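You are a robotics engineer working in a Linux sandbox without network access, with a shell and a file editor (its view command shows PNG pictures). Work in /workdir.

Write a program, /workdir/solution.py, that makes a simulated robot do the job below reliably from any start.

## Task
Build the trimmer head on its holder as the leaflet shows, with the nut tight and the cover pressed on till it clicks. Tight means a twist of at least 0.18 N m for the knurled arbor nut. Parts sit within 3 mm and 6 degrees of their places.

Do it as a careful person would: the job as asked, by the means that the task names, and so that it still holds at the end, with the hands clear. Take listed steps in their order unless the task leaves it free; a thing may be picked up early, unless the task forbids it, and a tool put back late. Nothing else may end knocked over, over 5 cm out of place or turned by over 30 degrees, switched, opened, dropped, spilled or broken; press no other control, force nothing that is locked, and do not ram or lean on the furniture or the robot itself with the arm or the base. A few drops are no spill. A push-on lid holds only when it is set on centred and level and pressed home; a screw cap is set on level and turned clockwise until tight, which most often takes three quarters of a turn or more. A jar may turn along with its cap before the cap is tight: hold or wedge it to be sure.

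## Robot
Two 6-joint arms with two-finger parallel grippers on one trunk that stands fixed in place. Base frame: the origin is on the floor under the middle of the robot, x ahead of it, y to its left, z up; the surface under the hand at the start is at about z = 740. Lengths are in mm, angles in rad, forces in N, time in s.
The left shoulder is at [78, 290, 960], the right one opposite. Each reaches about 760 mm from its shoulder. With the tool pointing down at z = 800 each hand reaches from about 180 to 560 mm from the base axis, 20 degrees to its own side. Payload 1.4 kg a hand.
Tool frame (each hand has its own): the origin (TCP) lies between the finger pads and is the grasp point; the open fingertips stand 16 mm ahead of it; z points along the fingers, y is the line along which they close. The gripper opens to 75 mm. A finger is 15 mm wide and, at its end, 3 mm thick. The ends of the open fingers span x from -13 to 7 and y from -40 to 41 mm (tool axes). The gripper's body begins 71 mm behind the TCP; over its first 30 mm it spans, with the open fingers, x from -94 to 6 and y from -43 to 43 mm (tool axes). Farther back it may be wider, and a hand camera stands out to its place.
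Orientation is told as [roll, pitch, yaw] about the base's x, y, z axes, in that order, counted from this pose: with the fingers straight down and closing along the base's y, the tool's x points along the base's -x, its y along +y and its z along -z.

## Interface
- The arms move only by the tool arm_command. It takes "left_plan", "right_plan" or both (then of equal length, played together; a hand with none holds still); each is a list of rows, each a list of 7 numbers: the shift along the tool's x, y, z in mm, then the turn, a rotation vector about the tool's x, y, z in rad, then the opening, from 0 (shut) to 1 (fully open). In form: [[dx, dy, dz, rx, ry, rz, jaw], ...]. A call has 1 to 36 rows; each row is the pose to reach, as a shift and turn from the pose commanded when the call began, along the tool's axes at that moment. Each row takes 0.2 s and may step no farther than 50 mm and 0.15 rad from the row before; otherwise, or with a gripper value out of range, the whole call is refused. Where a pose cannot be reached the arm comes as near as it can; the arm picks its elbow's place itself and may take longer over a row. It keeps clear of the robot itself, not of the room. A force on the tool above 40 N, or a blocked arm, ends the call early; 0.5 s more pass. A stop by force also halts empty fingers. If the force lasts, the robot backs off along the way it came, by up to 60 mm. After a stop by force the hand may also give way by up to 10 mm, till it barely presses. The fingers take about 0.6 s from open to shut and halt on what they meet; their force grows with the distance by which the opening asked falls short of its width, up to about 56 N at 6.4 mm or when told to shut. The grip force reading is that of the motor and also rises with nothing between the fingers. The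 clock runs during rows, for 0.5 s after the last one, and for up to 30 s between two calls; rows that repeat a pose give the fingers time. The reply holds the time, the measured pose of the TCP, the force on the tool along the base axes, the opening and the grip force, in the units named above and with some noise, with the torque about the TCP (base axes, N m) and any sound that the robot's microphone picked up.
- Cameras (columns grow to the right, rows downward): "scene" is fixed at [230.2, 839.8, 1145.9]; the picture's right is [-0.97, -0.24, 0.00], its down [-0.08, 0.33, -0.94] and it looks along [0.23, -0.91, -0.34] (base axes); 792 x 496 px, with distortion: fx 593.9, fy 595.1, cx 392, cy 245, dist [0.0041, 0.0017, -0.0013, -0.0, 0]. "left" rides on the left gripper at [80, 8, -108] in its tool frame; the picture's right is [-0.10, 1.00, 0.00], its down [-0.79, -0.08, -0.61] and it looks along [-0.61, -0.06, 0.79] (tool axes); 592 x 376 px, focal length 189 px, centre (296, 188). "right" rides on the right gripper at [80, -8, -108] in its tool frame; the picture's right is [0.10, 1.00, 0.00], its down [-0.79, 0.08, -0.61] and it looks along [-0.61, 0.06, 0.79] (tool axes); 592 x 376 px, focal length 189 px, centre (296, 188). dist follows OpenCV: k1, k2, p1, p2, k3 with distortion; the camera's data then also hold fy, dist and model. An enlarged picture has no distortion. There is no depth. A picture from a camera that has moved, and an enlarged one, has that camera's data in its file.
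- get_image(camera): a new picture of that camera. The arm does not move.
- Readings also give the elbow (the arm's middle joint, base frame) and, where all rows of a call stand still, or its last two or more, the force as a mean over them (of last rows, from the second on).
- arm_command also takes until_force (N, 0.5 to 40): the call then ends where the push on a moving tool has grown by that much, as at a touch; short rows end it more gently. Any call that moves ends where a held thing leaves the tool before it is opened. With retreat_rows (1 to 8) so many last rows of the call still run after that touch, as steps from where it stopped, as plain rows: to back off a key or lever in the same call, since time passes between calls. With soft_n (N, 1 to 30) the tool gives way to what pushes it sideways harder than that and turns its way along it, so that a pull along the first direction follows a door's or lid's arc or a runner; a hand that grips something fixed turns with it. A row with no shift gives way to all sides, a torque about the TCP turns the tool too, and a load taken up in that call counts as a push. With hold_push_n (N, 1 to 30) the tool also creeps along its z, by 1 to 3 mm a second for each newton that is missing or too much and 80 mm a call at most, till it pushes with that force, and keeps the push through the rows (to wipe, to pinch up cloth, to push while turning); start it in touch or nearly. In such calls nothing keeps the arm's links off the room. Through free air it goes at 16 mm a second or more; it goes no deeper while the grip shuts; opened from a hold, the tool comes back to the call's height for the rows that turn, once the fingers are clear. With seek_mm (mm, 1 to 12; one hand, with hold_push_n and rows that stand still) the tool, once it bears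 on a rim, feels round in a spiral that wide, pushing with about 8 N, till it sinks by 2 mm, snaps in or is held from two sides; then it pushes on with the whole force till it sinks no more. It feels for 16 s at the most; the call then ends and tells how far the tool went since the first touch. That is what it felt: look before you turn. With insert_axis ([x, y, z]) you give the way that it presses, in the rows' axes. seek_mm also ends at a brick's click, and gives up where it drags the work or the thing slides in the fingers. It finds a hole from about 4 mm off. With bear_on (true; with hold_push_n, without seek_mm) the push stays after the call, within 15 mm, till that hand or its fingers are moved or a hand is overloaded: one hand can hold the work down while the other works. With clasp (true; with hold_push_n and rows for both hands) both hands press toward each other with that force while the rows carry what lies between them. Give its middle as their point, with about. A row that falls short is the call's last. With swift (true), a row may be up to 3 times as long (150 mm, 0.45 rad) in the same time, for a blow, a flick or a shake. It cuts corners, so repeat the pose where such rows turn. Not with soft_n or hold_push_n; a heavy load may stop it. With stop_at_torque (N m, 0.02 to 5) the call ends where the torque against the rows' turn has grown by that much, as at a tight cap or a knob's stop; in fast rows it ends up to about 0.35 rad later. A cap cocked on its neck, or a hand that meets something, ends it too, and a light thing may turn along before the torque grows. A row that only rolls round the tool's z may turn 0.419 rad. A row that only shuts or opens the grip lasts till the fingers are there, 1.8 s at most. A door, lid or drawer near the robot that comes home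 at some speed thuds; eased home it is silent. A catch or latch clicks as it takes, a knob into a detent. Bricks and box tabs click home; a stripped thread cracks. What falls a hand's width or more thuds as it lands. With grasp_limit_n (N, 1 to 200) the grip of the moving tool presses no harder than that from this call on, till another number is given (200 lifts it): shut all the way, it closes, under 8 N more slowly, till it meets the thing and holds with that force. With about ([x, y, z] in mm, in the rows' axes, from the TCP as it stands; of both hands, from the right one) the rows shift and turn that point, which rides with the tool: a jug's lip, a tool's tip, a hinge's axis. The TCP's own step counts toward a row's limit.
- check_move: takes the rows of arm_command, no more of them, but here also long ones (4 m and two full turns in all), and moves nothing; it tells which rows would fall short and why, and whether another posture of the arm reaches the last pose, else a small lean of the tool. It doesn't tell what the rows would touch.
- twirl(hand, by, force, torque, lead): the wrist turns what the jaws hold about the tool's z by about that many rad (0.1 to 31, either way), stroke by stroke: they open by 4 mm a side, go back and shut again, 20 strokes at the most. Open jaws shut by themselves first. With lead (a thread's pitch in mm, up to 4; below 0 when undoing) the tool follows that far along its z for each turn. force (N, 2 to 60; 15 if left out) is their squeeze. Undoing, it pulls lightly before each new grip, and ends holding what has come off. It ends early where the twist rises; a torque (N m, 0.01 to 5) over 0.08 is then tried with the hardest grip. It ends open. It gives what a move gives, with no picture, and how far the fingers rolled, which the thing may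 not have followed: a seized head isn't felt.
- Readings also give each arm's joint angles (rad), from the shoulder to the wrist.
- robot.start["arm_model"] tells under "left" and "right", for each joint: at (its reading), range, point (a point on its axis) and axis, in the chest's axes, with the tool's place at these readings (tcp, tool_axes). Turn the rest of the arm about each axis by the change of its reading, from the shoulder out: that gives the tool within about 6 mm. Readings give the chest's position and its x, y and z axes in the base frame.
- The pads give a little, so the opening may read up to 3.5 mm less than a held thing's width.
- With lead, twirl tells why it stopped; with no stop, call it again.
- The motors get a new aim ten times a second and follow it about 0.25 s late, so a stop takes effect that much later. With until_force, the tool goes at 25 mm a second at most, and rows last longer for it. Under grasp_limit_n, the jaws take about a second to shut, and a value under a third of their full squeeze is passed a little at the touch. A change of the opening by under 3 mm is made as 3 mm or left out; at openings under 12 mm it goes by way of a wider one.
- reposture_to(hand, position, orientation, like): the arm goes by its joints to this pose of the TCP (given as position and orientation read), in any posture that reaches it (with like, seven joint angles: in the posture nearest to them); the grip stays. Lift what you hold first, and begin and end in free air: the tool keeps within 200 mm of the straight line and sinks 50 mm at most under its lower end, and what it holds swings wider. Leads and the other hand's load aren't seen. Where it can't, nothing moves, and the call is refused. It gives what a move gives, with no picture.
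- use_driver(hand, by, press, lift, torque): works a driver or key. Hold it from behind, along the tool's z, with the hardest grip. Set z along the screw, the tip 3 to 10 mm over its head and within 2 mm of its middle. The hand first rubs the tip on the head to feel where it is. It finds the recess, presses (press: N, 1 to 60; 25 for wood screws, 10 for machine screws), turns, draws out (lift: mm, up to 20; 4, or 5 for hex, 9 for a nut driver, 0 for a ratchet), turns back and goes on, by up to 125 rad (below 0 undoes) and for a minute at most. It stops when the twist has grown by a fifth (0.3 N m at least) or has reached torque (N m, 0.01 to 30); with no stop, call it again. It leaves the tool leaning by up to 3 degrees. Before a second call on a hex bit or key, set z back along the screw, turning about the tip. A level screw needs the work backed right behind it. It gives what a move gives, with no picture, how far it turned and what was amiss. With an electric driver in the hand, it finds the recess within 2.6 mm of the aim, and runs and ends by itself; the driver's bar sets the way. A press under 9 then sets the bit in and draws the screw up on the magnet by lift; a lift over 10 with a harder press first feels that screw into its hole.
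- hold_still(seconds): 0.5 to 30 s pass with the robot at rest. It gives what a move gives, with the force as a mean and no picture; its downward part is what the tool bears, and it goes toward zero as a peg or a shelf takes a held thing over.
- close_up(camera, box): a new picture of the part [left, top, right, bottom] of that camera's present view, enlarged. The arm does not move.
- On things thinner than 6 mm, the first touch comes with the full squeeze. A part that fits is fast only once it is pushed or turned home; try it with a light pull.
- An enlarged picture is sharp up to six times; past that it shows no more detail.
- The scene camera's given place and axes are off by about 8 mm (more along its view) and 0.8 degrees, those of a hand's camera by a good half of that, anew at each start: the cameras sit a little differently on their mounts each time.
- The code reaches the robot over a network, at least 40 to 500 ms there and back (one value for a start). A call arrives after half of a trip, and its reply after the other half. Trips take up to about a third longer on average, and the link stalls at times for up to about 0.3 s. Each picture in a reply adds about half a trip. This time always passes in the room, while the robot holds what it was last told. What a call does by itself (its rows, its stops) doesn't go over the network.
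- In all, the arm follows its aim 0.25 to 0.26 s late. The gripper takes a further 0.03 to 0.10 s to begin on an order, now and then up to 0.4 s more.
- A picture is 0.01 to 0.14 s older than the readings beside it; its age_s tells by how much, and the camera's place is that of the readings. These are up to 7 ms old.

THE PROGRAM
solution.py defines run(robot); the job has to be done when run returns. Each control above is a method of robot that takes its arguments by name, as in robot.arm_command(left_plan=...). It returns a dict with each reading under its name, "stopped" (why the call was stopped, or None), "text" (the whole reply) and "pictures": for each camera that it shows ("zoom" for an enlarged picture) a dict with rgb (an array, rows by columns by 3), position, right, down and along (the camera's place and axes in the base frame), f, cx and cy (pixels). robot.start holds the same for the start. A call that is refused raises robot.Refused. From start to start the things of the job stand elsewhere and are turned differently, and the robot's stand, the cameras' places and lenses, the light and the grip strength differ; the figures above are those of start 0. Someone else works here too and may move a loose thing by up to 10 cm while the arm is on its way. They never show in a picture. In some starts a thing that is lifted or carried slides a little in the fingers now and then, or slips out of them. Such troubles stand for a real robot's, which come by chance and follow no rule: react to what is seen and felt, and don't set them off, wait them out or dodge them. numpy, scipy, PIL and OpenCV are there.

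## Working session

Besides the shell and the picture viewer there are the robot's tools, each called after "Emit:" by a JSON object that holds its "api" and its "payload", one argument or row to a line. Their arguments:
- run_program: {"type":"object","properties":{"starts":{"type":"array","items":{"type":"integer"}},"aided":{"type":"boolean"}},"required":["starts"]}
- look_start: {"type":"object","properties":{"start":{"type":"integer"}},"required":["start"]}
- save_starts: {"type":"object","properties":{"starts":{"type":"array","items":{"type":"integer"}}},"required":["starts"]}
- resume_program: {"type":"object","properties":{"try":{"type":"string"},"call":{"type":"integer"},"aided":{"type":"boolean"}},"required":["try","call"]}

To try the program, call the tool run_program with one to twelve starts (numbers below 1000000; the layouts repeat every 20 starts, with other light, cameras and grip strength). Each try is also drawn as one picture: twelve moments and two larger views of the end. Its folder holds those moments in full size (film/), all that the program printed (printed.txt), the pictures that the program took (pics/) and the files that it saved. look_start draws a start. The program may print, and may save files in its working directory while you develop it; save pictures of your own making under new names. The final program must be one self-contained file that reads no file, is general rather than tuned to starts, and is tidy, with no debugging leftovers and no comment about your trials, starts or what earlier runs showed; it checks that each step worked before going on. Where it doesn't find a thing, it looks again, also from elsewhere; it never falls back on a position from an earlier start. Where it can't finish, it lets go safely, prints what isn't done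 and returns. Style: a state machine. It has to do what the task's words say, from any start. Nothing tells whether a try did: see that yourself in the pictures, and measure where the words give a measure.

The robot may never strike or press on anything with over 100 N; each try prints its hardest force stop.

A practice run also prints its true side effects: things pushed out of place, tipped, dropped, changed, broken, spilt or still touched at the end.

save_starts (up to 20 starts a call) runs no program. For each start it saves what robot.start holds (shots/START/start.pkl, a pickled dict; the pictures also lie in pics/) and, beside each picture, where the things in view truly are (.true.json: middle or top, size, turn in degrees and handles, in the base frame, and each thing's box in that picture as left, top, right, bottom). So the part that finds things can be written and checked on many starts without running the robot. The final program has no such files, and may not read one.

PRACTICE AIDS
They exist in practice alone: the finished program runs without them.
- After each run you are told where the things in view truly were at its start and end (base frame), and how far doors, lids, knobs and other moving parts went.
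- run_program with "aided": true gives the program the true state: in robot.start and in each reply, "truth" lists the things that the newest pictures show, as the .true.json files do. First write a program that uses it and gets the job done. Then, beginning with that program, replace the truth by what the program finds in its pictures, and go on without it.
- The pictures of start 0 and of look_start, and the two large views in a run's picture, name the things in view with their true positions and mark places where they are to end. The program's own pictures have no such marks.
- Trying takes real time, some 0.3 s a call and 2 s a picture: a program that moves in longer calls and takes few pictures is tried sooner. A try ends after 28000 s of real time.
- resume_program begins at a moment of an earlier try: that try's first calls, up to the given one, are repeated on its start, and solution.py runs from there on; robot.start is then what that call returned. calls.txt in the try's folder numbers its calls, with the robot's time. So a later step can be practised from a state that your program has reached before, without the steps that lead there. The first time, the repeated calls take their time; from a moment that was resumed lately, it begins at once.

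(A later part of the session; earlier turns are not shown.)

```bash
cd /workdir && cat src/40_vision.py src/45_camera.py
```

```text
# ---------------------------------------------------------------- fitting shapes to pictures

EDGE_FLOOR, EDGE_FULL = 3.0, 12.0


def edge_quality(strength):
    excess = np.maximum(strength - EDGE_FLOOR, 0)
    return excess / (excess + EDGE_FULL)


class Node:
    """A pose in a tree of frames. Its six unknowns are shifts along and turns about its own axes."""

    units = np.repeat([1, DEG], 3)

    def __init__(self, local, parent=None, shape=None):
        self.local, self.parent, self.shape = local, parent, shape

    @property
    def pose(self):
        return self.local if self.parent is None else self.parent.pose @ self.local

    def chain(self):
        return [self] + (self.parent.chain() if self.parent else [])

    def twists(self):
        """For each unknown a column: how the base's origin moves and how things turn with it."""
        pose = self.pose
        axes = pose[:3, :3]
        return np.block([[axes, np.cross(pose[:3, 3], axes.T).T], [np.zeros((3, 3)), axes]])

    def nudge(self, step):
        self.local = self.local @ as_frame(step)


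class View:
    """One picture, tied to the node of the camera that took it."""

    def __init__(self, picture, node):
        self.node, self.rgb = node, np.asarray(picture["rgb"])
        self.f, self.centre = picture["f"], np.array([picture["cx"], picture["cy"]]) - 0.5
        self.size = np.array(self.rgb.shape[1::-1])
        self.tones = np.sqrt(self.rgb.astype(np.float32) + 6) * 16
        self.levels = {}

    def project(self, points):
        local = apply(inv(self.node.pose), points)
        depth = np.maximum(local[..., 2:], 1e-3)
        return self.centre + self.f * local[..., :2] / depth, depth[..., 0]

    def scale(self, thing):
        """Pixels to the mm at the thing."""
        return self.f / max(self.project(apply(thing.pose, thing.shape.middle))[1], 30)

    def within(self, pixels, border=0.0):
        return np.all((pixels >= border) & (pixels <= self.size - 1 - border), axis=-1)

    def smoothed(self, blur):
        if blur not in self.levels:
            self.levels[blur] = cv2.GaussianBlur(self.tones, (0, 0), blur)
        return self.levels[blur]

    def outline(self, thing, others=(), step=4.0, limit=500):
        """The visible edge points of a thing in its own frame, and their normals in the picture."""
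        pose, eye = thing.pose, self.node.pose[:3, 3]
        spacing = max(step / self.scale(thing), thing.shape.radius * 25 / limit)
        points, along = thing.shape.contour(apply(inv(pose), eye), spacing)
        world = apply(pose, points)
        pixels, depth = self.project(world)
        tangents = (self.project(apply(pose, points + along * 0.1))[0] - pixels) * depth[:, None] / self.f * 10
        length = np.linalg.norm(tangents, axis=1)
        keep = self.within(pixels, 3) & (depth > 10) & (length > 0.25)
        for other in dict.fromkeys([thing, *others]):
            back = inv(other.pose)
            keep[keep] = ~other.shape.hides(apply(back, eye), apply(back, world[keep]))
        return points[keep], tangents[keep, ::-1] * [1, -1] / length[keep, None]

    def profiles(self, pixels, normals, reach, blur):
        """The strength of the edge at each offset along the normals, and those offsets."""
        step = max(0.5, blur / 2)
        offsets = np.arange(-np.ceil(reach / step) - 2, np.ceil(reach / step) + 3) * step
        line = pixels[:, None] + offsets[:, None] * normals[:, None]
        tangents = normals[:, None, ::-1] * [1, -1]
        left, middle, right = (
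            cv2.remap(self.smoothed(blur), (line + tangents * k * (0.7 + blur)).astype(np.float32), None,
                      cv2.INTER_CUBIC, borderMode=cv2.BORDER_REPLICATE) for k in (-1, 0, 1))
        mean = (left + middle + right) / 3
        across = np.linalg.norm(mean[:, 2:] - mean[:, :-2], axis=2) / (2 * step)
        along = np.linalg.norm(right - left, axis=2)[:, 1:-1] / (2 * (0.7 + blur))
        return across * across ** 2 / (across ** 2 + 4 * along ** 2 + 1e-6) * (0.6 + blur), offsets[1:-1]

    def colours(self, pixels):
        u, v = pixels[self.within(pixels)].astype(int).T
        return (self.smoothed(1.4)[v, u] / 16) ** 2

    def bench_colour(self):
        """The colour that the grey bench has in this picture; None if it hardly shows."""
        colours = self.colours(self.project(bench_spots())[0])
        return np.median(colours, axis=0) if len(colours) >= 5 else None

    def tinted(self, kind, pose):
        """The share of a part's picture that has its colour."""
        corners = self.project(apply(pose, kind.shape.vertices))[0]
        mask = np.zeros(self.rgb.shape[:2], np.uint8)
        cv2.fillConvexPoly(mask, cv2.convexHull(np.clip(corners, -1e4, 1e4).astype(np.int32)), 1)
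        return float(kind.tint(*(self.rgb[mask > 0] * self.node.balance).T).sum() / max(mask.sum(), 1))

    def edge_maps(self, shrink):
        """For eight directions, how much each place of the shrunken picture looks like such an edge."""
        if ("maps", shrink) not in self.levels:
            size = np.round(self.size / shrink).astype(int)
            small = cv2.GaussianBlur(cv2.resize(self.tones, size, interpolation=cv2.INTER_AREA), (0, 0), 0.6)
            gx, gy = (cv2.Sobel(small, -1, *order) / 8 for order in ((1, 0), (0, 1)))
            slopes = [np.linalg.norm(gx * np.cos(a) + gy * np.sin(a), axis=2) for a in np.arange(8) * np.pi / 8]
            maps = [edge_quality(1.4 * (slopes[k] - 1.5 * slopes[k - 4])).astype(np.float32) for k in range(8)]
            maps = [cv2.GaussianBlur(m, (0, 0), 0.7) - 0.7 * cv2.GaussianBlur(m, (0, 0), 4) for m in maps]
            maps = np.pad(np.array(maps)[:, 1:-1, 1:-1], ((0, 0), (1, 1), (1, 1)))
            self.levels["maps", shrink] = maps, size / self.size
        return self.levels["maps", shrink]


class Match:
    """The edges found near a thing's outline in one view."""

    def __init__(self, view, thing, others, reach):
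        self.view, self.thing = view, thing
        blur = 0.8 if reach < 9 else 1.4 if reach < 25 else 2.4
        self.points, self.normals = view.outline(thing, others)
        self.pixels = view.project(apply(thing.pose, self.points))[0]
        if not len(self.points):
            self.offsets = self.quality = np.zeros((0, 1))
            return
        strength, offsets = view.profiles(self.pixels, self.normals, reach, blur)
        before, peak, after = strength[:, :-2], strength[:, 1:-1], strength[:, 2:]
        quality = edge_quality(peak) * ((peak >= before) & (peak > after))
        fine = np.clip((before - after) / (2 * (before - 2 * peak + after) - 1e-9), -0.5, 0.5)
        best = np.argsort(-quality, axis=1)[:, :6]
        self.quality = np.take_along_axis(quality, best, 1)
        self.offsets = np.take_along_axis(offsets[1:-1] + fine * (offsets[1] - offsets[0]), best, 1)

    def residuals(self, width):
        """Each point's distance to its likely edge, and its weight."""
        self.world = apply(self.thing.pose, self.points)
        pixels, self.depth = self.view.project(self.world)
        gaps = self.offsets - np.sum((pixels - self.pixels) * self.normals, axis=1)[:, None]
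        likely = self.quality * np.exp(-0.5 * (gaps / width) ** 2)
        total = likely.sum(1)
        self.support = likely.max(1)
        return (likely * gaps).sum(1) / (total + 1e-9), total / (total + 0.25)

    def slopes(self):
        """How the residuals change with each point's place in the base frame."""
        camera = self.view.node.pose
        local = apply(inv(camera), self.world)
        inward = -np.sum(self.normals * local[:, :2], axis=1) / self.depth
        return (np.c_[self.normals, inward] * self.view.f / self.depth[:, None]) @ camera[:3, :3].T


class Belief:
    """A Kalman filter over the unknowns of many nodes, fed with the edges in pictures."""

    def __init__(self):
        self.blocks, self.covariance = {}, np.zeros((0, 0))
        self.random = np.random.default_rng(0)

    def assume(self, node, spread):
        """Forget what was learnt of the node's error and give it this spread (mm and degrees)."""
        if node not in self.blocks:
            self.blocks[node] = slice(len(self.covariance), len(self.covariance) + 6)
            self.covariance = np.pad(self.covariance, (0, 6))
        self.covariance[self.blocks[node]] = self.covariance[:, self.blocks[node]] = 0
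        self.loosen(node, np.maximum(spread, 1e-3))

    def loosen(self, node, spread):
        self.covariance[self.blocks[node], self.blocks[node]] += np.diag((spread * node.units) ** 2)

    def remember(self):
        return self.covariance.copy(), {node: dict(vars(node)) for node in self.blocks}

    def recall(self, memory):
        self.covariance = memory[0].copy()
        for node, state in memory[1].items():
            vars(node).update(state)

    def twists(self, thing, seen_from):
        """How the thing moves against another node with each unknown."""
        twists = np.zeros((6, len(self.covariance)))
        for sign, end in ((1, thing), (-1, seen_from)):
            for node in end.chain():
                if node in self.blocks:
                    twists[:, self.blocks[node]] += sign * node.twists()
        return twists

    def observe(self, view, thing, pose):
        """Learn that the thing shows in the view about where it would at this pose."""
        here, there = (apply(T, thing.shape.middle) for T in (thing.pose, pose))
        ray = there - view.node.pose[:3, 3]
        across = np.linalg.svd(ray[None])[2][1:]
        self.learn(np.c_[across, np.cross(here, across)] @ self.twists(thing, view.node), across @ (there - here), 1.2)

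    def learn(self, rows, values, spread):
        """Learn that these weighted sums of the unknowns have these values, within the spread."""
        gain = self.covariance @ rows.T @ np.linalg.inv(rows @ self.covariance @ rows.T + np.eye(len(rows)) * spread ** 2)
        self.correct(gain @ values)
        self.covariance = self.covariance - gain @ rows @ self.covariance

    def tie(self, node, rows, spread):
        """Learn that these weighted sums of one node's unknowns are nil, within the spread."""
        self.learn(rows @ np.eye(len(self.covariance))[self.blocks[node]], np.zeros(len(rows)), spread)

    def correct(self, step):
        for node, block in self.blocks.items():
            node.nudge(step[block])

    @contextmanager
    def jolted(self, node, size):
        """Start from another likely error of the node; what the pictures leave of that is taken back afterwards."""
        block, step = self.blocks[node], np.zeros(len(self.covariance))
        step[block] = size * self.random.multivariate_normal(np.zeros(6), self.covariance[block, block])
        pull = np.linalg.solve(self.covariance, step)
        self.correct(step)
        yield
        self.correct(-self.covariance @ pull)

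    def doubt(self, view, thing):
        """The spread, in pixels, of where the thing shows in the view."""
        world = apply(thing.pose, thing.shape.middle + np.r_[np.eye(3), -np.eye(3)] * thing.shape.radius / 2)
        twists, camera = self.twists(thing, view.node), view.node.pose
        across = [np.c_[np.tile(axis, (6, 1)), np.cross(world, axis)] @ twists for axis in camera[:3, :2].T]
        variance = sum(np.sum(rows @ self.covariance * rows, axis=1).mean() for rows in across)
        return np.sqrt(variance) * view.f / max(view.project(world)[1].mean(), 50)

    def fit(self, pairs, others=(), widest=np.inf):
        """Move the nodes till the outlines of the (view, thing) pairs lie on edges; gives each one's support.

        The others may hide the things. Edges are sought no farther than widest (mm) from an outline."""
        scales = [view.scale(thing) for view, thing in pairs]
        doubts = [min(2 * self.doubt(*pair), widest * scale, 60) for pair, scale in zip(pairs, scales)]
        stiffness, moved = np.linalg.inv(self.covariance), np.zeros(len(self.covariance))
        for shrink in (1, 2.3, 5, 12, 30):
            finest = [max(0.5 * scale, 2.5) for scale in scales]
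            spans = np.maximum(np.array(doubts) / shrink, finest)
            matches = [Match(view, thing, others, 1.3 * span) for (view, thing), span in zip(pairs, spans)]
            for part in (0.6, 0.5, 0.4, 0.3, 0.25, 0.25):
                normal, pull = stiffness.copy(), -stiffness @ moved
                for match, span in zip(matches, spans):
                    width = max(span * part, 0.7)
                    gaps, weights = match.residuals(width)
                    weights = weights / (width ** 2 * (2 + weights.sum() / 100))
                    slopes = match.slopes()
                    rows = np.c_[slopes, np.cross(match.world, slopes)]
                    twists = self.twists(match.thing, match.view.node)
                    normal += twists.T @ (rows.T @ (rows * weights[:, None])) @ twists
                    pull += twists.T @ (rows.T @ (gaps * weights))
                step = np.linalg.solve(normal, pull)
                moved += step
                self.correct(step)
            if np.all(spans <= finest):
                break
        covariance = np.linalg.inv(normal)
        self.covariance = (covariance + covariance.T) / 2
        return [float(match.support.sum() / max(len(match.support), 15)) for match in matches]


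def own_share(pixels, normals):
    """Weights under which edges that fall on one line of the picture count only once."""
    gaps = pixels[:, None] - pixels
    distances = np.linalg.norm(gaps, axis=2)
    spacing = np.median(np.diagonal(distances, 1))
    across = np.sum(gaps * normals[:, None], axis=2)
    overlap = np.maximum(1 - distances / (2.5 * spacing + 1), 0) * np.exp(-across ** 2 / 2) * (normals @ normals.T) ** 4
    return np.minimum((2.5 + 1 / spacing) / overlap.sum(1), 1.2)


def evidence(view, thing, others):
    """How many of the picture's edges the thing explains where it is."""
    match = Match(view, thing, others, 3.0)
    if len(match.points) < 12:
        return 0.0
    match.residuals(max(0.15 * view.scale(thing), 0.7))
    return float(own_share(match.pixels / 3, match.normals) @ (match.support - 0.05))


def scan(view, thing, reach, yaws=(0.0,), others=(), grain=1.0, level=True):
    """Try the thing at offsets, level or else across the view; gives each turn's best score and pose, best first."""
    start, camera = thing.pose, view.node.pose
    maps, factor = view.edge_maps(max(1.0, np.round(grain * view.scale(thing) * 1.5) / 2))
    steps = np.arange(-reach, reach + grain / 2, grain)
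    offsets = np.stack(np.meshgrid(steps, steps, [0.0]), -1).reshape(-1, 3)
    if not level:
        ray = apply(start, thing.shape.middle) - camera[:3, 3]
        offsets = offsets @ np.linalg.svd(ray[None])[2][::-1]
    shifts = (offsets @ camera[:3, :3]).astype(np.float32).T[:, :, None]
    found, count = [], 8.0
    for yaw in yaws:
        pose = frame(start[:3, 3], rot((0, 0, yaw)) @ start[:3, :3])
        points, normals = view.outline(Node(pose, shape=thing.shape), others, step=2.0, limit=200)
        count += len(points) / len(yaws)
        if len(points) < 12:
            found.append((0.0, pose))
            continue
        directions = np.round(np.arctan2(normals[:, 1], normals[:, 0]) * 8 / np.pi).astype(int) % 8
        x, y, depth = apply(inv(camera) @ pose, points).astype(np.float32).T[:, None] + shifts
        u, v = (np.clip((along * view.f / np.maximum(depth, 1) + middle + 0.5) * k, 0, size - 1).astype(int)
                for along, middle, k, size in zip((x, y), view.centre, factor, maps.shape[:0:-1]))
        scores = maps[directions, v, u] @ own_share(view.project(apply(pose, points))[0] * factor, normals)
        found.append((float(scores.max()), frame(offsets[scores.argmax()]) @ pose))
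    return [(score / count, pose) for score, pose in sorted(found, key=lambda entry: -entry[0])]


def distinct(found, apart):
    """The poses of the best-scoring entries, without those that are not apart from a better one."""
    poses = []
    for _, pose in sorted(found, key=lambda entry: -entry[0]):
        if all(apart(pose, other) for other in poses):
            poses.append(pose)
    return poses


class Camera(Node):
    def __init__(self, name, picture, local, parent=None):
        super().__init__(local, parent)
        self.name, self.whole = name, View(picture, self)
        grey = self.whole.bench_colour()
        self.balance = np.ones(3) if grey is None else grey.mean() / grey

    def box(self, robot, middle, zoom):
        """An enlarged picture around a pixel of the whole view."""
        half = self.whole.size / np.clip(zoom, 1.05, 6) / 2
        middle = np.clip(middle, half, self.whole.size - half)
        reply = robot.close_up(camera=self.name, box=np.r_[middle - half, middle + half].tolist())
        return View(reply["pictures"]["zoom"], self)

    def frame_in(self, robot, points, margin):
        """The closest picture of these points and so many mm around them; None if they are out of sight."""
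        pixels, depth = self.whole.project(points)
        if depth.min() < 20 or not self.whole.within(pixels.mean(0)):
            return None
        border = margin * self.whole.f / depth.mean()
        low, high = np.maximum(pixels.min(0) - border, 0), np.minimum(pixels.max(0) + border, self.whole.size)
        return self.box(robot, (low + high) / 2, (self.whole.size / (high - low)).min())
```

```bash
cd /workdir && cat src/50_arm.py src/60_bench.py
```

```text
# ---------------------------------------------------------------- the arms

UPPER_ARM, FOREARM, ELBOW_KINK = 264.0, np.hypot(245, 60), np.arctan2(60, 245)
WRIST_TO_TCP = np.array([44.0, 0.0, 166.3])
JOINT_LOW = np.array([-2.5, -1.5, ELBOW_KINK + 0.1, -1.5, 0.1, -2.0])
JOINT_HIGH = np.array([2.9, 2.0, 3.0, 1.5, 3.05, 2.0])
STIFFNESS = np.array([80, 80, 80, 10, 10, 10]) * 1000.0   # N mm / rad
TRAIL = np.array([4.5, 10, 9, 8, 7, 6]) * 1e-3            # rad by which friction holds a joint behind its aim
PLAY = np.array([2.5, 0, 0, 0, 0, 0]) * 1e-3              # rad by which a link trails its motor
SHAKE = np.array([14, 28, -28, 32, 30, 25]) * 1e-3         # rad of shaking that frees each joint
ROW_LIMIT = np.array([45.0, 0.14])                        # mm and rad in one row of a plan
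FULL_GAP = 75.0
PINCH = np.array([-1.5, 0.0, 12.0])                       # the spot of the fingertips that takes a part


class Trouble(Exception):
    """A step did not go as it should."""


def forward(side, joints):
    """The tool's pose at these joint angles, and each joint's twist."""
    s = SIDE[side]
    links = ((frame(SHOULDER * [1, s, 1]), (0, 0, -s)), (shift(20), (0, 1, 0)), (shift(z=UPPER_ARM), (0, 1, 0)),
             (shift(-60, 0, 245), (0, 1, 0)), (frame((0, 0, 74), [[-1, 0, 0], [0, 0, s], [0, s, 0]]), (s, 0, 0)),
             (np.eye(4), (0, 0, s)))
    pose, points, axes = np.eye(4), [], []
    for (link, axis), angle in zip(links, joints):
        pose = pose @ link @ turn(*np.multiply(axis, angle))
        points.append(pose[:3, 3])
        axes.append(pose[:3, :3] @ axis)
    return pose @ frame(DOWN @ WRIST_TO_TCP, DOWN), np.c_[np.cross(points, axes), axes].T


def jacobian(side, joints, point):
    """How each joint shifts a point of the tool's frame."""
    pose, twists = forward(side, joints)
    return twists[:3] + np.cross(twists[3:].T, apply(pose, point)).T


def inverse(side, pose):
    """The joint angles for a tool pose, elbow up; the elbow comes out straight where it is too far."""
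    s = SIDE[side]
    x, y, z = apply(pose, -WRIST_TO_TCP) - SHOULDER * [1, s, 1]
    bearing = np.arctan2(y, x)
    wrist = rot((0, 0, -bearing)) @ pose[:3, :3] @ DOWN
    pitch = np.arctan2(wrist[0, 2], wrist[2, 2])
    out, up = np.hypot(x, y) - 20 + 74 * np.sin(pitch), z + 74 * np.cos(pitch)
    bend = np.arccos(np.clip((out ** 2 + up ** 2 - UPPER_ARM ** 2 - FOREARM ** 2) / (2 * UPPER_ARM * FOREARM), -1, 1))
    shoulder = np.arctan2(out, up) - np.arctan2(FOREARM * np.sin(bend), UPPER_ARM + FOREARM * np.cos(bend))
    elbow = bend + ELBOW_KINK
    return np.array([-s * bearing, shoulder, elbow, np.pi + pitch - shoulder - elbow,
                     np.pi / 2 - s * np.arcsin(np.clip(wrist[1, 2], -1, 1)), s * np.arctan2(wrist[1, 0], wrist[1, 1])])


def leaning(place, yaw, lean):
    """The tool's pose with its pinch at the place, closing level, the fingers leaning away along the yaw."""
    return frame(place, rot((0, 0, yaw)) @ rot((0, -lean, 0)) @ DOWN) @ frame(-PINCH)


def camera_pose(picture):
    u, _, v = np.linalg.svd(np.c_[picture["right"], picture["down"], picture["along"]])
    return frame(picture["position"], u @ v)


def read_pose(reply, side):
    axes = Rotation.from_euler("xyz", reply[side + "_orientation"]).as_matrix() @ DOWN
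    return frame(reply[side + "_position"], axes)


class Hand(Node):
    """A tool's true pose: that of the read joint angles plus offsets, which are its unknowns."""

    units = np.full(6, DEG)

    def __init__(self, side, joints):
        super().__init__(None)
        self.side, self.joints, self.offsets, self.slack = side, joints, np.zeros(6), np.zeros(6)
        self.nudge(0)

    def twists(self):
        return self.joint_twists

    def nudge(self, step):
        self.offsets = self.offsets + step
        self.local, self.joint_twists = forward(self.side, self.joints + self.offsets + self.slack)

    def follow(self, joints, shaken=False):
        self.slack = np.clip(self.slack + self.joints - joints, -PLAY, PLAY) * (not shaken)
        self.joints = joints
        self.nudge(0)


class Arm:
    """Moves one hand to true poses, making up for the joints' offsets, sag, friction and play."""

    def __init__(self, robot, side, belief):
        self.robot, self.side, self.belief = robot, side, belief
        pose, picture = read_pose(robot.start, side), robot.start["pictures"][side]
        self.hand = Hand(side, inverse(side, pose))
        self.camera = Camera(side, picture, inv(pose) @ camera_pose(picture), self.hand)
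        self.fingers = [Node(np.eye(4), self.hand, FINGER) for _ in range(2)]
        self.body = Node(np.eye(4), self.hand, BODY)
        self.doubt_readings()
        self.aim, self.sag, self.empty_sag = self.hand.joints, np.zeros(6), np.zeros(6)
        self.opening, self.parked, self.clicked = FULL_GAP, False, False
        self.note(robot.start)

    @property
    def pose(self):
        return self.hand.pose

    def doubt_readings(self):
        """The joints may be off by degrees, but so that the fingertips are off by millimetres at an easy pose."""
        self.hand.nudge(-self.hand.offsets)
        self.belief.assume(self.hand, (1.3, 2, 2.5, 3.5, 2.2, 2.2))
        easy = inverse(self.side, frame((300, 220 * SIDE[self.side], 820), DOWN))
        self.belief.tie(self.hand, jacobian(self.side, easy, np.zeros(3)), 7)
        self.belief.assume(self.camera, (3.5, 3.5, 8, 0.5, 0.5, 0.5))

    def note(self, reply):
        """Take in the readings of a reply."""
        joints = inverse(self.side, read_pose(reply, self.side))
        moved = np.abs(joints - self.hand.joints)
        self.belief.loosen(self.hand, (np.minimum(moved / 2, 0.002) + 0.006 * moved + 0.0002) / DEG)
        self.hand.follow(joints)
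        self.gap = reply[self.side + "_finger_gap"]
        self.force = np.array(reply.get(self.side + "_mean force", reply[self.side + "_wrist_force"]))
        self.torque = np.array(reply[self.side + "_torque"])
        self.clicked |= bool(re.search("heard.*(snap|click)", reply["text"]))
        self.fingers[0].local = shift(y=self.gap / 2)
        self.fingers[1].local = shift(y=-self.gap / 2) @ np.diag([1.0, -1, 1, 1])

    def joints_for(self, pose):
        return inverse(self.side, pose) - self.hand.offsets

    def leeway(self, pose):
        """How far, in rad, the tightest joint is from its limit at this pose."""
        joints = inverse(self.side, pose)
        both = np.array([joints, joints - self.hand.offsets])
        return min((both - JOINT_LOW).min(), (JOINT_HIGH - both).min())

    def strain(self, joints, point, force):
        """The change of aim that makes a point of the tool's frame press with this force (N)."""
        return jacobian(self.side, joints, point).T @ force / STIFFNESS

    def at_ease(self):
        """The aim at which no joint is urged to move."""
        return self.hand.joints + self.sag

    def stride(self, one, other):
        """The shift and the turn of the tool between two sets of joint angles."""
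        step = as_vector(inv(forward(self.side, one)[0]) @ forward(self.side, other)[0])
        return np.linalg.norm(step.reshape(2, 3), axis=1)

    def play(self, aims, rest=2, **options):
        """Run through these joint aims, one to a row, and stay on the last for so many more rows."""
        path = [self.aim]
        for aim in np.clip(list(aims) + [aims[-1]] * rest, JOINT_LOW, JOINT_HIGH):
            path += list(np.linspace(path[-1], aim, int((self.stride(path[-1], aim) / ROW_LIMIT).max()) + 2)[1:])
        for batch in np.array_split(path[1:], (len(path) + 34) // 36):
            origin = inv(forward(self.side, self.aim)[0])
            rows = [[*as_vector(origin @ forward(self.side, aim)[0]).tolist(), self.opening / FULL_GAP] for aim in batch]
            reply = self.robot.arm_command(**{self.side + "_plan": rows}, **options)
            self.aim, self.parked = batch[-1], False
            self.note(reply)
            if reply["stopped"]:
                self.aim = self.hand.joints
                raise Trouble(reply["stopped"])

    def follow(self, path, push=0.0, point=PINCH, rest=2):
        """Run through these joint angles, aiming ahead by what each joint will trail, and push down by so many N."""
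        DEV.before = self.hand.joints  #DEV
        ways = np.tanh(np.diff([self.hand.joints + self.hand.slack, *path], axis=0) / 0.0005)
        strains = [self.strain(joints, point, -push * UP) for joints in path]
        self.play(np.array(path) + self.sag + ways * (TRAIL + PLAY) + strains, rest)
        DEV.track(self, "follow", path, ways, push, rest)  #DEV
        if np.abs(path[-1] - self.hand.joints).max() > 0.25:
            raise Trouble("the arm is not where it was sent")

    def learn_sag(self, joints, gain):
        """Take it to heart by how much the joints have missed these angles."""
        self.sag = np.clip(self.sag + gain * (joints - self.hand.joints), -0.02, 0.02)

    def go(self, pose, pace=30.0, straight=False, **options):
        """Go to a pose at so many mm a row, evenly in the joints or else in a straight line."""
        if self.leeway(pose) < 0:
            raise Trouble("a pose is out of reach")
        start = self.pose
        first, last = self.joints_for(start), self.joints_for(pose)

        def along(part):
            return self.joints_for(blend(start, pose, part)) if straight else first + (last - first) * part

        samples = [along(part) for part in np.linspace(0, 1, 7)]
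        count = int(6 * max((self.stride(a, b) / (pace, 0.1)).max() for a, b in zip(samples, samples[1:]))) + 1
        self.follow([along((k + 1) / count) for k in range(count)], **options)

    def rise(self, height, pace=12.0):
        self.go(shift(z=height) @ self.pose, pace, straight=True)

    def swing(self, point):
        """How a point of the tool moves for each mm that the shoulder lets it sink, and the shoulder's turn for that."""
        column = jacobian(self.side, self.hand.joints, point)[:, 1]
        return column / -column[2], 1 / -column[2]

    def settle(self, pose, point, above, within):
        """Bring a point of the tool's frame to where the shoulder alone would lower it to its place at the pose.

        Joints that stick cannot be nudged finely, so they are shaken round their aims, ever less, till they rest there.
        Tells whether the arm had to move."""
        goal = apply(pose, point)
        for tried in range(8):
            here = apply(self.pose, point)
            slope, height = self.swing(point)[0], here[2] - goal[2]
            miss = np.linalg.norm(here + slope * height - goal)
            askew = np.linalg.norm(rotvec(pose[:3, :3] @ self.pose[:3, :3].T))
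            if miss < within * (1 + tried / 8) and abs(height - above) < 1.2 + above / 3 and askew < 1.2 * DEG:
                break
            joints, slack = self.joints_for(shift(*(-slope * above)) @ pose), self.hand.slack
            self.play([joints + self.sag + SHAKE * (-1) ** k * (1 - k / 14) for k in range(15)], rest=1)
            DEV.track(self, "shake", [joints], None, 0, 1)  #DEV
            self.belief.loosen(self.hand, np.abs(slack) / DEG)
            self.hand.follow(self.hand.joints, shaken=True)
            self.learn_sag(joints, 0.4)
        DEV.log("   settle", tried, "h %.1f" % height, (here + slope * height - goal)[:2], self.sag * 1000)  #DEV
        return tried > 0

    def sink(self, point, depth):
        """Lower a point of the tool by the shoulder alone, so that the other joints stay as they are."""
        shoulder = np.eye(6)[1]
        start, angle = self.at_ease() + shoulder * TRAIL, self.swing(point)[1] * depth
        self.play([start + shoulder * angle * part for part in np.linspace(0, 1, int(abs(depth) / 2.5) + 2)], rest=3)

    def bear(self, point, push, wiggle=0.0):
        """Press a point of the tool down, and all round sideways, by so many N."""
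        forces = [(0, 0, -push * part) for part in (0.3, 0.6, 0.85, 1, 1)]
        if wiggle:
            sizes = wiggle * np.r_[np.linspace(0.3, 1, 13), 0.8, 0.5, 0.2, 0]
            forces += [(size * np.cos(k * np.pi / 3), size * np.sin(k * np.pi / 3), -push) for k, size in enumerate(sizes)]
        self.play([self.at_ease() + self.strain(self.hand.joints, point, force) for force in forces], rest=3)

    def relax(self):
        for _ in range(2):
            self.play([self.at_ease()])

    def set_gap(self, gap, **options):
        self.opening = float(np.clip(gap, 0, FULL_GAP))
        self.play([self.at_ease()], rest=3, **options)

    def park_pose(self):
        return leaning((410, SHOULDER[1] * SIDE[self.side], 1195), 0, 70 * DEG)

    def park_by_joints(self):
        """Go to the park pose in a way that also makes the commanded pose known."""
        pose = self.park_pose()
        joints = inverse(self.side, pose)
        reply = self.robot.reposture_to(
            hand=self.side, position=pose[:3, 3].tolist(), like=np.insert(joints, 2, 0).tolist(),
            orientation=Rotation.from_matrix(pose[:3, :3] @ DOWN).as_euler("xyz").tolist())
        self.note(reply)
        self.aim, self.parked = joints, True


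# ---------------------------------------------------------------- what is where

SEEN = 0.15           # least support for a thing to count as seen in a picture
PLAIN = 0.38          # the support that leaves no doubt
LYING = (25, 25, 0.15, 0.1, 0.1, 10)


class Part(Node):
    """A thing of the job; its parent is the bench, a hand or the holder, and None while it is not found."""

    def __init__(self, kind):
        super().__init__(np.eye(4), None, kind.shape)
        self.kind = kind
        self.refuted = []       # places at which the scene's camera is no longer believed to see it

    @property
    def place(self):
        return self.pose[:3, 3]

    @property
    def points(self):
        return apply(self.pose, self.shape.vertices)

    def lose(self, place):
        """It has turned out not to be at this place."""
        self.refuted.append(place)
        self.parent = None


class Workplace:
    """The cameras, the arms and the things, and the ways to see where they are."""

    def __init__(self, robot):
        self.robot, self.belief = robot, Belief()
        picture = robot.start["pictures"]["scene"]
        self.scene = Camera("scene", picture, camera_pose(picture))
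        self.bench = Node(shift(z=BENCH_Z))
        self.belief.assume(self.scene, (7, 7, 16, 0.8, 0.8, 0.8))
        self.belief.assume(self.bench, (0, 0, 1.5, 0.1, 0.1, 0))
        self.arms = {side: Arm(robot, side, self.belief) for side in SIDE}
        self.holder = Part(HOLDER)
        self.parts = [Part(kind) for kind in (CUP, HOUSING, NUT, EYELET, EYELET, SPRING, SPOOL, COVER)]
        for part in [self.holder] + self.parts:
            self.belief.assume(part, LYING)

    def known(self):
        return [part for part in [self.holder] + self.parts if part.parent]

    def blockers(self):
        return self.known() + [node for arm in self.arms.values() for node in arm.fingers + [arm.body]]

    def attach(self, part, parent, pose, spread):
        part.parent, part.local = parent, inv(parent.pose) @ pose
        self.belief.assume(part, spread)

    def match(self, pairs):
        """Bring the outlines of (view, thing) pairs onto the pictures, roughly first where in doubt; gives the supports."""
        for view, thing in pairs:
            doubt = self.doubt(view.node, thing)
            if doubt > 3:
                reach = min(2.5 * doubt, 50)
                score, pose = scan(view, thing, reach, others=self.blockers(), grain=max(reach / 35, 0.6), level=False)[0]
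                if score > 0.05:
                    self.belief.observe(view, thing, pose)
        return self.belief.fit(pairs, self.blockers(), widest=6)

    def match_best(self, pairs, hand, anchors):
        """Match the pairs, and again from other guesses at the hand's errors while none of the anchors shows well."""
        before, trials = self.belief.remember(), []
        for trial in range(12):
            self.belief.recall(before)
            self.belief.loosen(hand, np.full(6, 0.5 if trial else 0))
            with self.belief.jolted(hand, 1 if trial else 0):
                supports = dict(zip(pairs, self.match(pairs)))
            score = sum(support * (3 if pair in anchors else 1) for pair, support in supports.items())
            trials.append((score * (0.9 if trial else 1), supports, self.belief.remember()))
            if max((supports[pair] for pair in pairs if pair in anchors), default=1) > PLAIN:
                break
        _, supports, best = max(trials, key=lambda entry: entry[0])
        self.belief.recall(best)
        DEV.trials = len(trials)  #DEV
        return supports

    def measure(self, pairs, hand, anchors):
        """Refine the belief with those (view, thing) pairs that show; gives each pair's support."""
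        pairs = [(view, thing) for view, thing in pairs if view and len(view.outline(thing, self.blockers())[0]) > 9]
        supports, before = {}, self.belief.remember()
        while pairs:
            supports.update(self.match_best(pairs, hand, anchors))
            if min(supports[pair] for pair in pairs) >= SEEN:
                break
            pairs = [pair for pair in pairs if supports[pair] >= SEEN]
            self.belief.recall(before)
        DEV.measured(self, supports, "x%d" % DEV.trials)  #DEV
        return supports

    def look(self, arm, marks, part=None, fingers=False):
        """Measure fixed things and a part with the hand's camera and the scene's.

        Gives the best support of a fixed thing in the hand's picture, and that of the part in any picture."""
        things = marks + [part] * bool(part)
        points = np.concatenate([thing.points for thing in things])
        tips = apply(arm.pose, [(0, y, z) for y in (-arm.gap / 2, arm.gap / 2) for z in (-20, 16)])
        views = [arm.camera.frame_in(self.robot, points, 12 + self.doubt(arm.camera, things[0]))]
        if marks and part and part.kind.radius < 20:
            views.append(arm.camera.frame_in(self.robot, np.r_[part.points, part.points - 15 * UP], 10))
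        pairs, anchors = list(product(views, things)), list(product(views[:1], marks))
        view = self.scene.frame_in(self.robot, np.r_[tips, points], 12)
        supports = self.measure(pairs + [(view, thing) for thing in things + arm.fingers * fingers], arm.hand, anchors)
        return (max((supports.get(pair, 0) for pair in anchors), default=1),
                max((support for (_, thing), support in supports.items() if thing is part), default=0))

    def doubt(self, camera, thing):
        """The spread, in mm, of where the thing shows to the camera."""
        return self.belief.doubt(camera.whole, thing) / camera.whole.scale(thing)

    def sight_fingers(self, arm):
        """Learn how the hand's camera sits, from the fingers."""
        points = np.concatenate([apply(finger.pose, FINGER.vertices[:16]) for finger in arm.fingers])
        view = arm.camera.frame_in(self.robot, points, 15)
        supports = self.belief.fit([(view, finger) for finger in arm.fingers], arm.fingers)
        DEV.measured(self, {(view, f): s for f, s in zip(arm.fingers, supports)})  #DEV
        return min(supports)

    # ------------------------------------------------------------ searching

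    def pictures_of(self, camera, spots, zoom):
        """Enlarged pictures that together show all of these spots that the camera can see."""
        pixels, depth = camera.whole.project(spots)
        pixels = pixels[camera.whole.within(pixels) & (depth > 30)]
        pixels = pixels[pixels[:, 1] < (camera.whole.size[1] if camera is self.scene else camera.whole.centre[1])]
        views, half = [], 0.42 * camera.whole.size / zoom
        while len(pixels):
            near = pixels[pixels[:, 0] <= pixels[:, 0].min() + 2 * half[0]]
            near = near[near[:, 1] <= near[:, 1].min() + 2 * half[1]]
            middle = (near.min(0) + near.max(0)) / 2
            views.append(camera.box(self.robot, middle, zoom))
            pixels = pixels[np.any(np.abs(pixels - middle) > half + 0.01, axis=1)]
        return views

    def stands_free(self, view, kind, pose):
        """Whether a part could stand here: apart from the other things, not behind one, with bench around it."""
        eye, middle = view.node.pose[:3, 3], apply(pose, [kind.shape.middle])
        if any(np.linalg.norm(other.place - pose[:3, 3]) < kind.radius + min(other.kind.radius, 55) - 3
               for other in self.known() if other.parent is self.bench):
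            return False
        if kind.radius > 20:
            return True
        if any(other.shape.hides(apply(inv(other.pose), eye), apply(inv(other.pose), middle))[0]
               for other in self.blockers()):
            return False
        angles = np.arange(16) * np.pi / 8
        ring = view.project(middle)[0] + np.c_[np.cos(angles), np.sin(angles)] * 24 * view.scale(Node(pose, shape=kind.shape))
        bench = view.bench_colour()
        return bench is None or np.sum(np.abs(view.colours(ring) / bench - 1).max(1) < 0.26) >= 7

    def candidates(self, views, kind, spots):
        """Poses at which the views seem to show this kind of part, the likeliest first."""
        yaws = np.arange(-4, 5) * 8 * DEG if kind is HOLDER else kind.yaws(np.pi / 6) if kind.keyed else [0.0]
        found = []
        for spot in spots:
            view = min(views, key=lambda v: np.abs(v.project(spot)[0] / v.size - 0.5).max())
            pixel, depth = view.project(spot)
            if not view.within(pixel, -20):
                continue
            cells = [(0, 0)] if depth > 500 else oblong(15, 15)
            for x, y in cells:
                ghost = Node(frame(spot + (x, y, 0)), shape=kind.shape)
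                score, pose = scan(view, ghost, 30 / len(cells) ** 0.5, yaws, self.blockers(), grain=1.5)[0]
                if score > 0.04 and view.tinted(kind, pose) > kind.share and self.stands_free(view, kind, pose):
                    found.append((score, pose))
        DEV.log("candidates", kind.name, views[0].node.name, [(round(s, 2), p[:2, 3].round().tolist()) for s, p in sorted(found, key=lambda e: -e[0])[:5]])  #DEV
        return distinct(found, lambda one, other: np.linalg.norm((one - other)[:2, 3]) > 15)

    def fit_around(self, part, view, pose, reach, grain):
        """Put the part in the belief where, near this pose, it best explains the view; gives its support there."""
        kind, part.parent = part.kind, None
        yaws = np.arange(-9, 9) * kind.notch if kind is HOLDER else kind.yaws(kind.notch)
        guesses = distinct(scan(view, Node(pose, shape=kind.shape), reach, yaws, self.blockers(), grain),
                           lambda one, other: abs(wrap(heading(one) - heading(other), kind.period)) > 1.5 * kind.notch)
        before, fits = self.belief.remember(), []
        for guess in guesses[:6]:
            self.belief.recall(before)
            self.attach(part, self.bench, guess, LYING)
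            self.belief.observe(view, part, guess)
            support = self.belief.fit([(view, part)], self.blockers(), widest=max(kind.radius / 10, 2.5))[0]
            fits.append((support > kind.clear, evidence(view, part, self.blockers()), support, self.belief.remember()))
            DEV.log("    guess", kind.name, "yaw %.0f support %.2f evidence %.1f tint %.2f" % (heading(part.pose) / DEG, support, fits[-1][1], view.tinted(kind, part.pose)), part.place)  #DEV
        *_, support, best = max(fits, key=lambda fit: fit[:2])
        self.belief.recall(best)
        return support

    def confirm(self, part, camera, pose, reach=6.0):
        """Take a close picture of where the part may lie, and put it there in the belief if it shows."""
        kind, part.parent = part.kind, None
        view = camera.frame_in(self.robot, apply(pose, kind.shape.vertices), reach + 8)
        if not view:
            return False
        before = self.belief.remember()
        support = self.fit_around(part, view, pose, reach, np.clip(reach * kind.radius / 500, 0.7, 1.4))
        if kind is HOUSING and support > SEEN:
            support = self.fit_around(part, view, part.pose, 1.4, 0.7)
        if support > kind.clear and view.tinted(kind, part.pose) > kind.share:
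            DEV.measured(self, {(view, part): 1}, "confirmed")  #DEV
            return True
        self.belief.recall(before)
        return False

    def search(self, parts, camera, spots):
        """Look for these parts around the spots, the big ones first; one that does not show stays as it was."""
        views = self.pictures_of(camera, spots, 2.0)
        for part in sorted(parts, key=lambda p: -p.kind.radius * p.kind.height) if views else []:
            before, part.parent = part.parent, None
            near = spots if part is not self.holder else spots[np.abs(spots[:, 1]) < 200]
            poses = [pose for pose in self.candidates(views, part.kind, near) if camera is not self.scene
                     or all(np.linalg.norm(pose[:3, 3] - place) > 20 for place in part.refuted)]
            if not any(self.confirm(part, camera, pose) for pose in poses[:3]):
                part.parent = before

    # ------------------------------------------------------------ keeping clear

    def obstacles(self, without=None):
        """Upright cylinders (x, y, radius, top) around the things on the bench and the holder."""
        rows = [(*part.place[:2], part.kind.radius + 1, part.points[:, 2].max())
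                for part in self.known() if part not in (without, self.holder) and not isinstance(part.parent, Hand)]
        if self.holder.parent:
            posts = [(0, 0, 27, 69), (0, 0, 43, 24), (0, 0, 66, 6), (45, 0, 19, 50), (75, 0, 19, 56), (105, 0, 19, 56)]
            posts += [(x, y, *size) for x, y in oblong(44, 54) for size in ((7, 13), (16, 6))]
            rows += [(*apply(self.holder.pose, (x, y, 0))[:2], radius, BENCH_Z + top) for x, y, radius, top in posts]
        return np.array(rows).reshape(-1, 4)


def hand_spheres(gap):
    """Balls (x, y, z, radius) in the tool's frame that cover the low parts of a hand."""
    finger = [(2, 2, 13, 4), (-5, 2, 13, 4), (2, 3, 0, 5), (-16, 3, 0, 5), (0, 6, -18, 8), (-32, 6, -18, 8),
              (-4, 13, -45, 13), (-45, 13, -42, 13), (-85, 13, -53, 13)]
    balls = [(x, side * (y + gap / 2), z, r) for x, y, z, r in finger for side in (1, -1)]
    balls += [(-4, y, -71, 14) for y in (-32, 0, 32)] + [(87, 0, -118, 22), (50, 0, -120, 12), (15, 0, -120, 12)]
    return np.array(balls, float)


def clearance(pose, balls, obstacles):
    """The least distance, in mm, from the balls at this pose of the tool to the obstacles."""
    centres = apply(pose, balls[:, :3])[:, None]
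    aside = np.linalg.norm(centres[..., :2] - obstacles[:, :2], axis=2) - obstacles[:, 2]
    return float(np.min(np.maximum(aside, centres[..., 2] - obstacles[:, 3]) - balls[:, 3:], initial=100))
```

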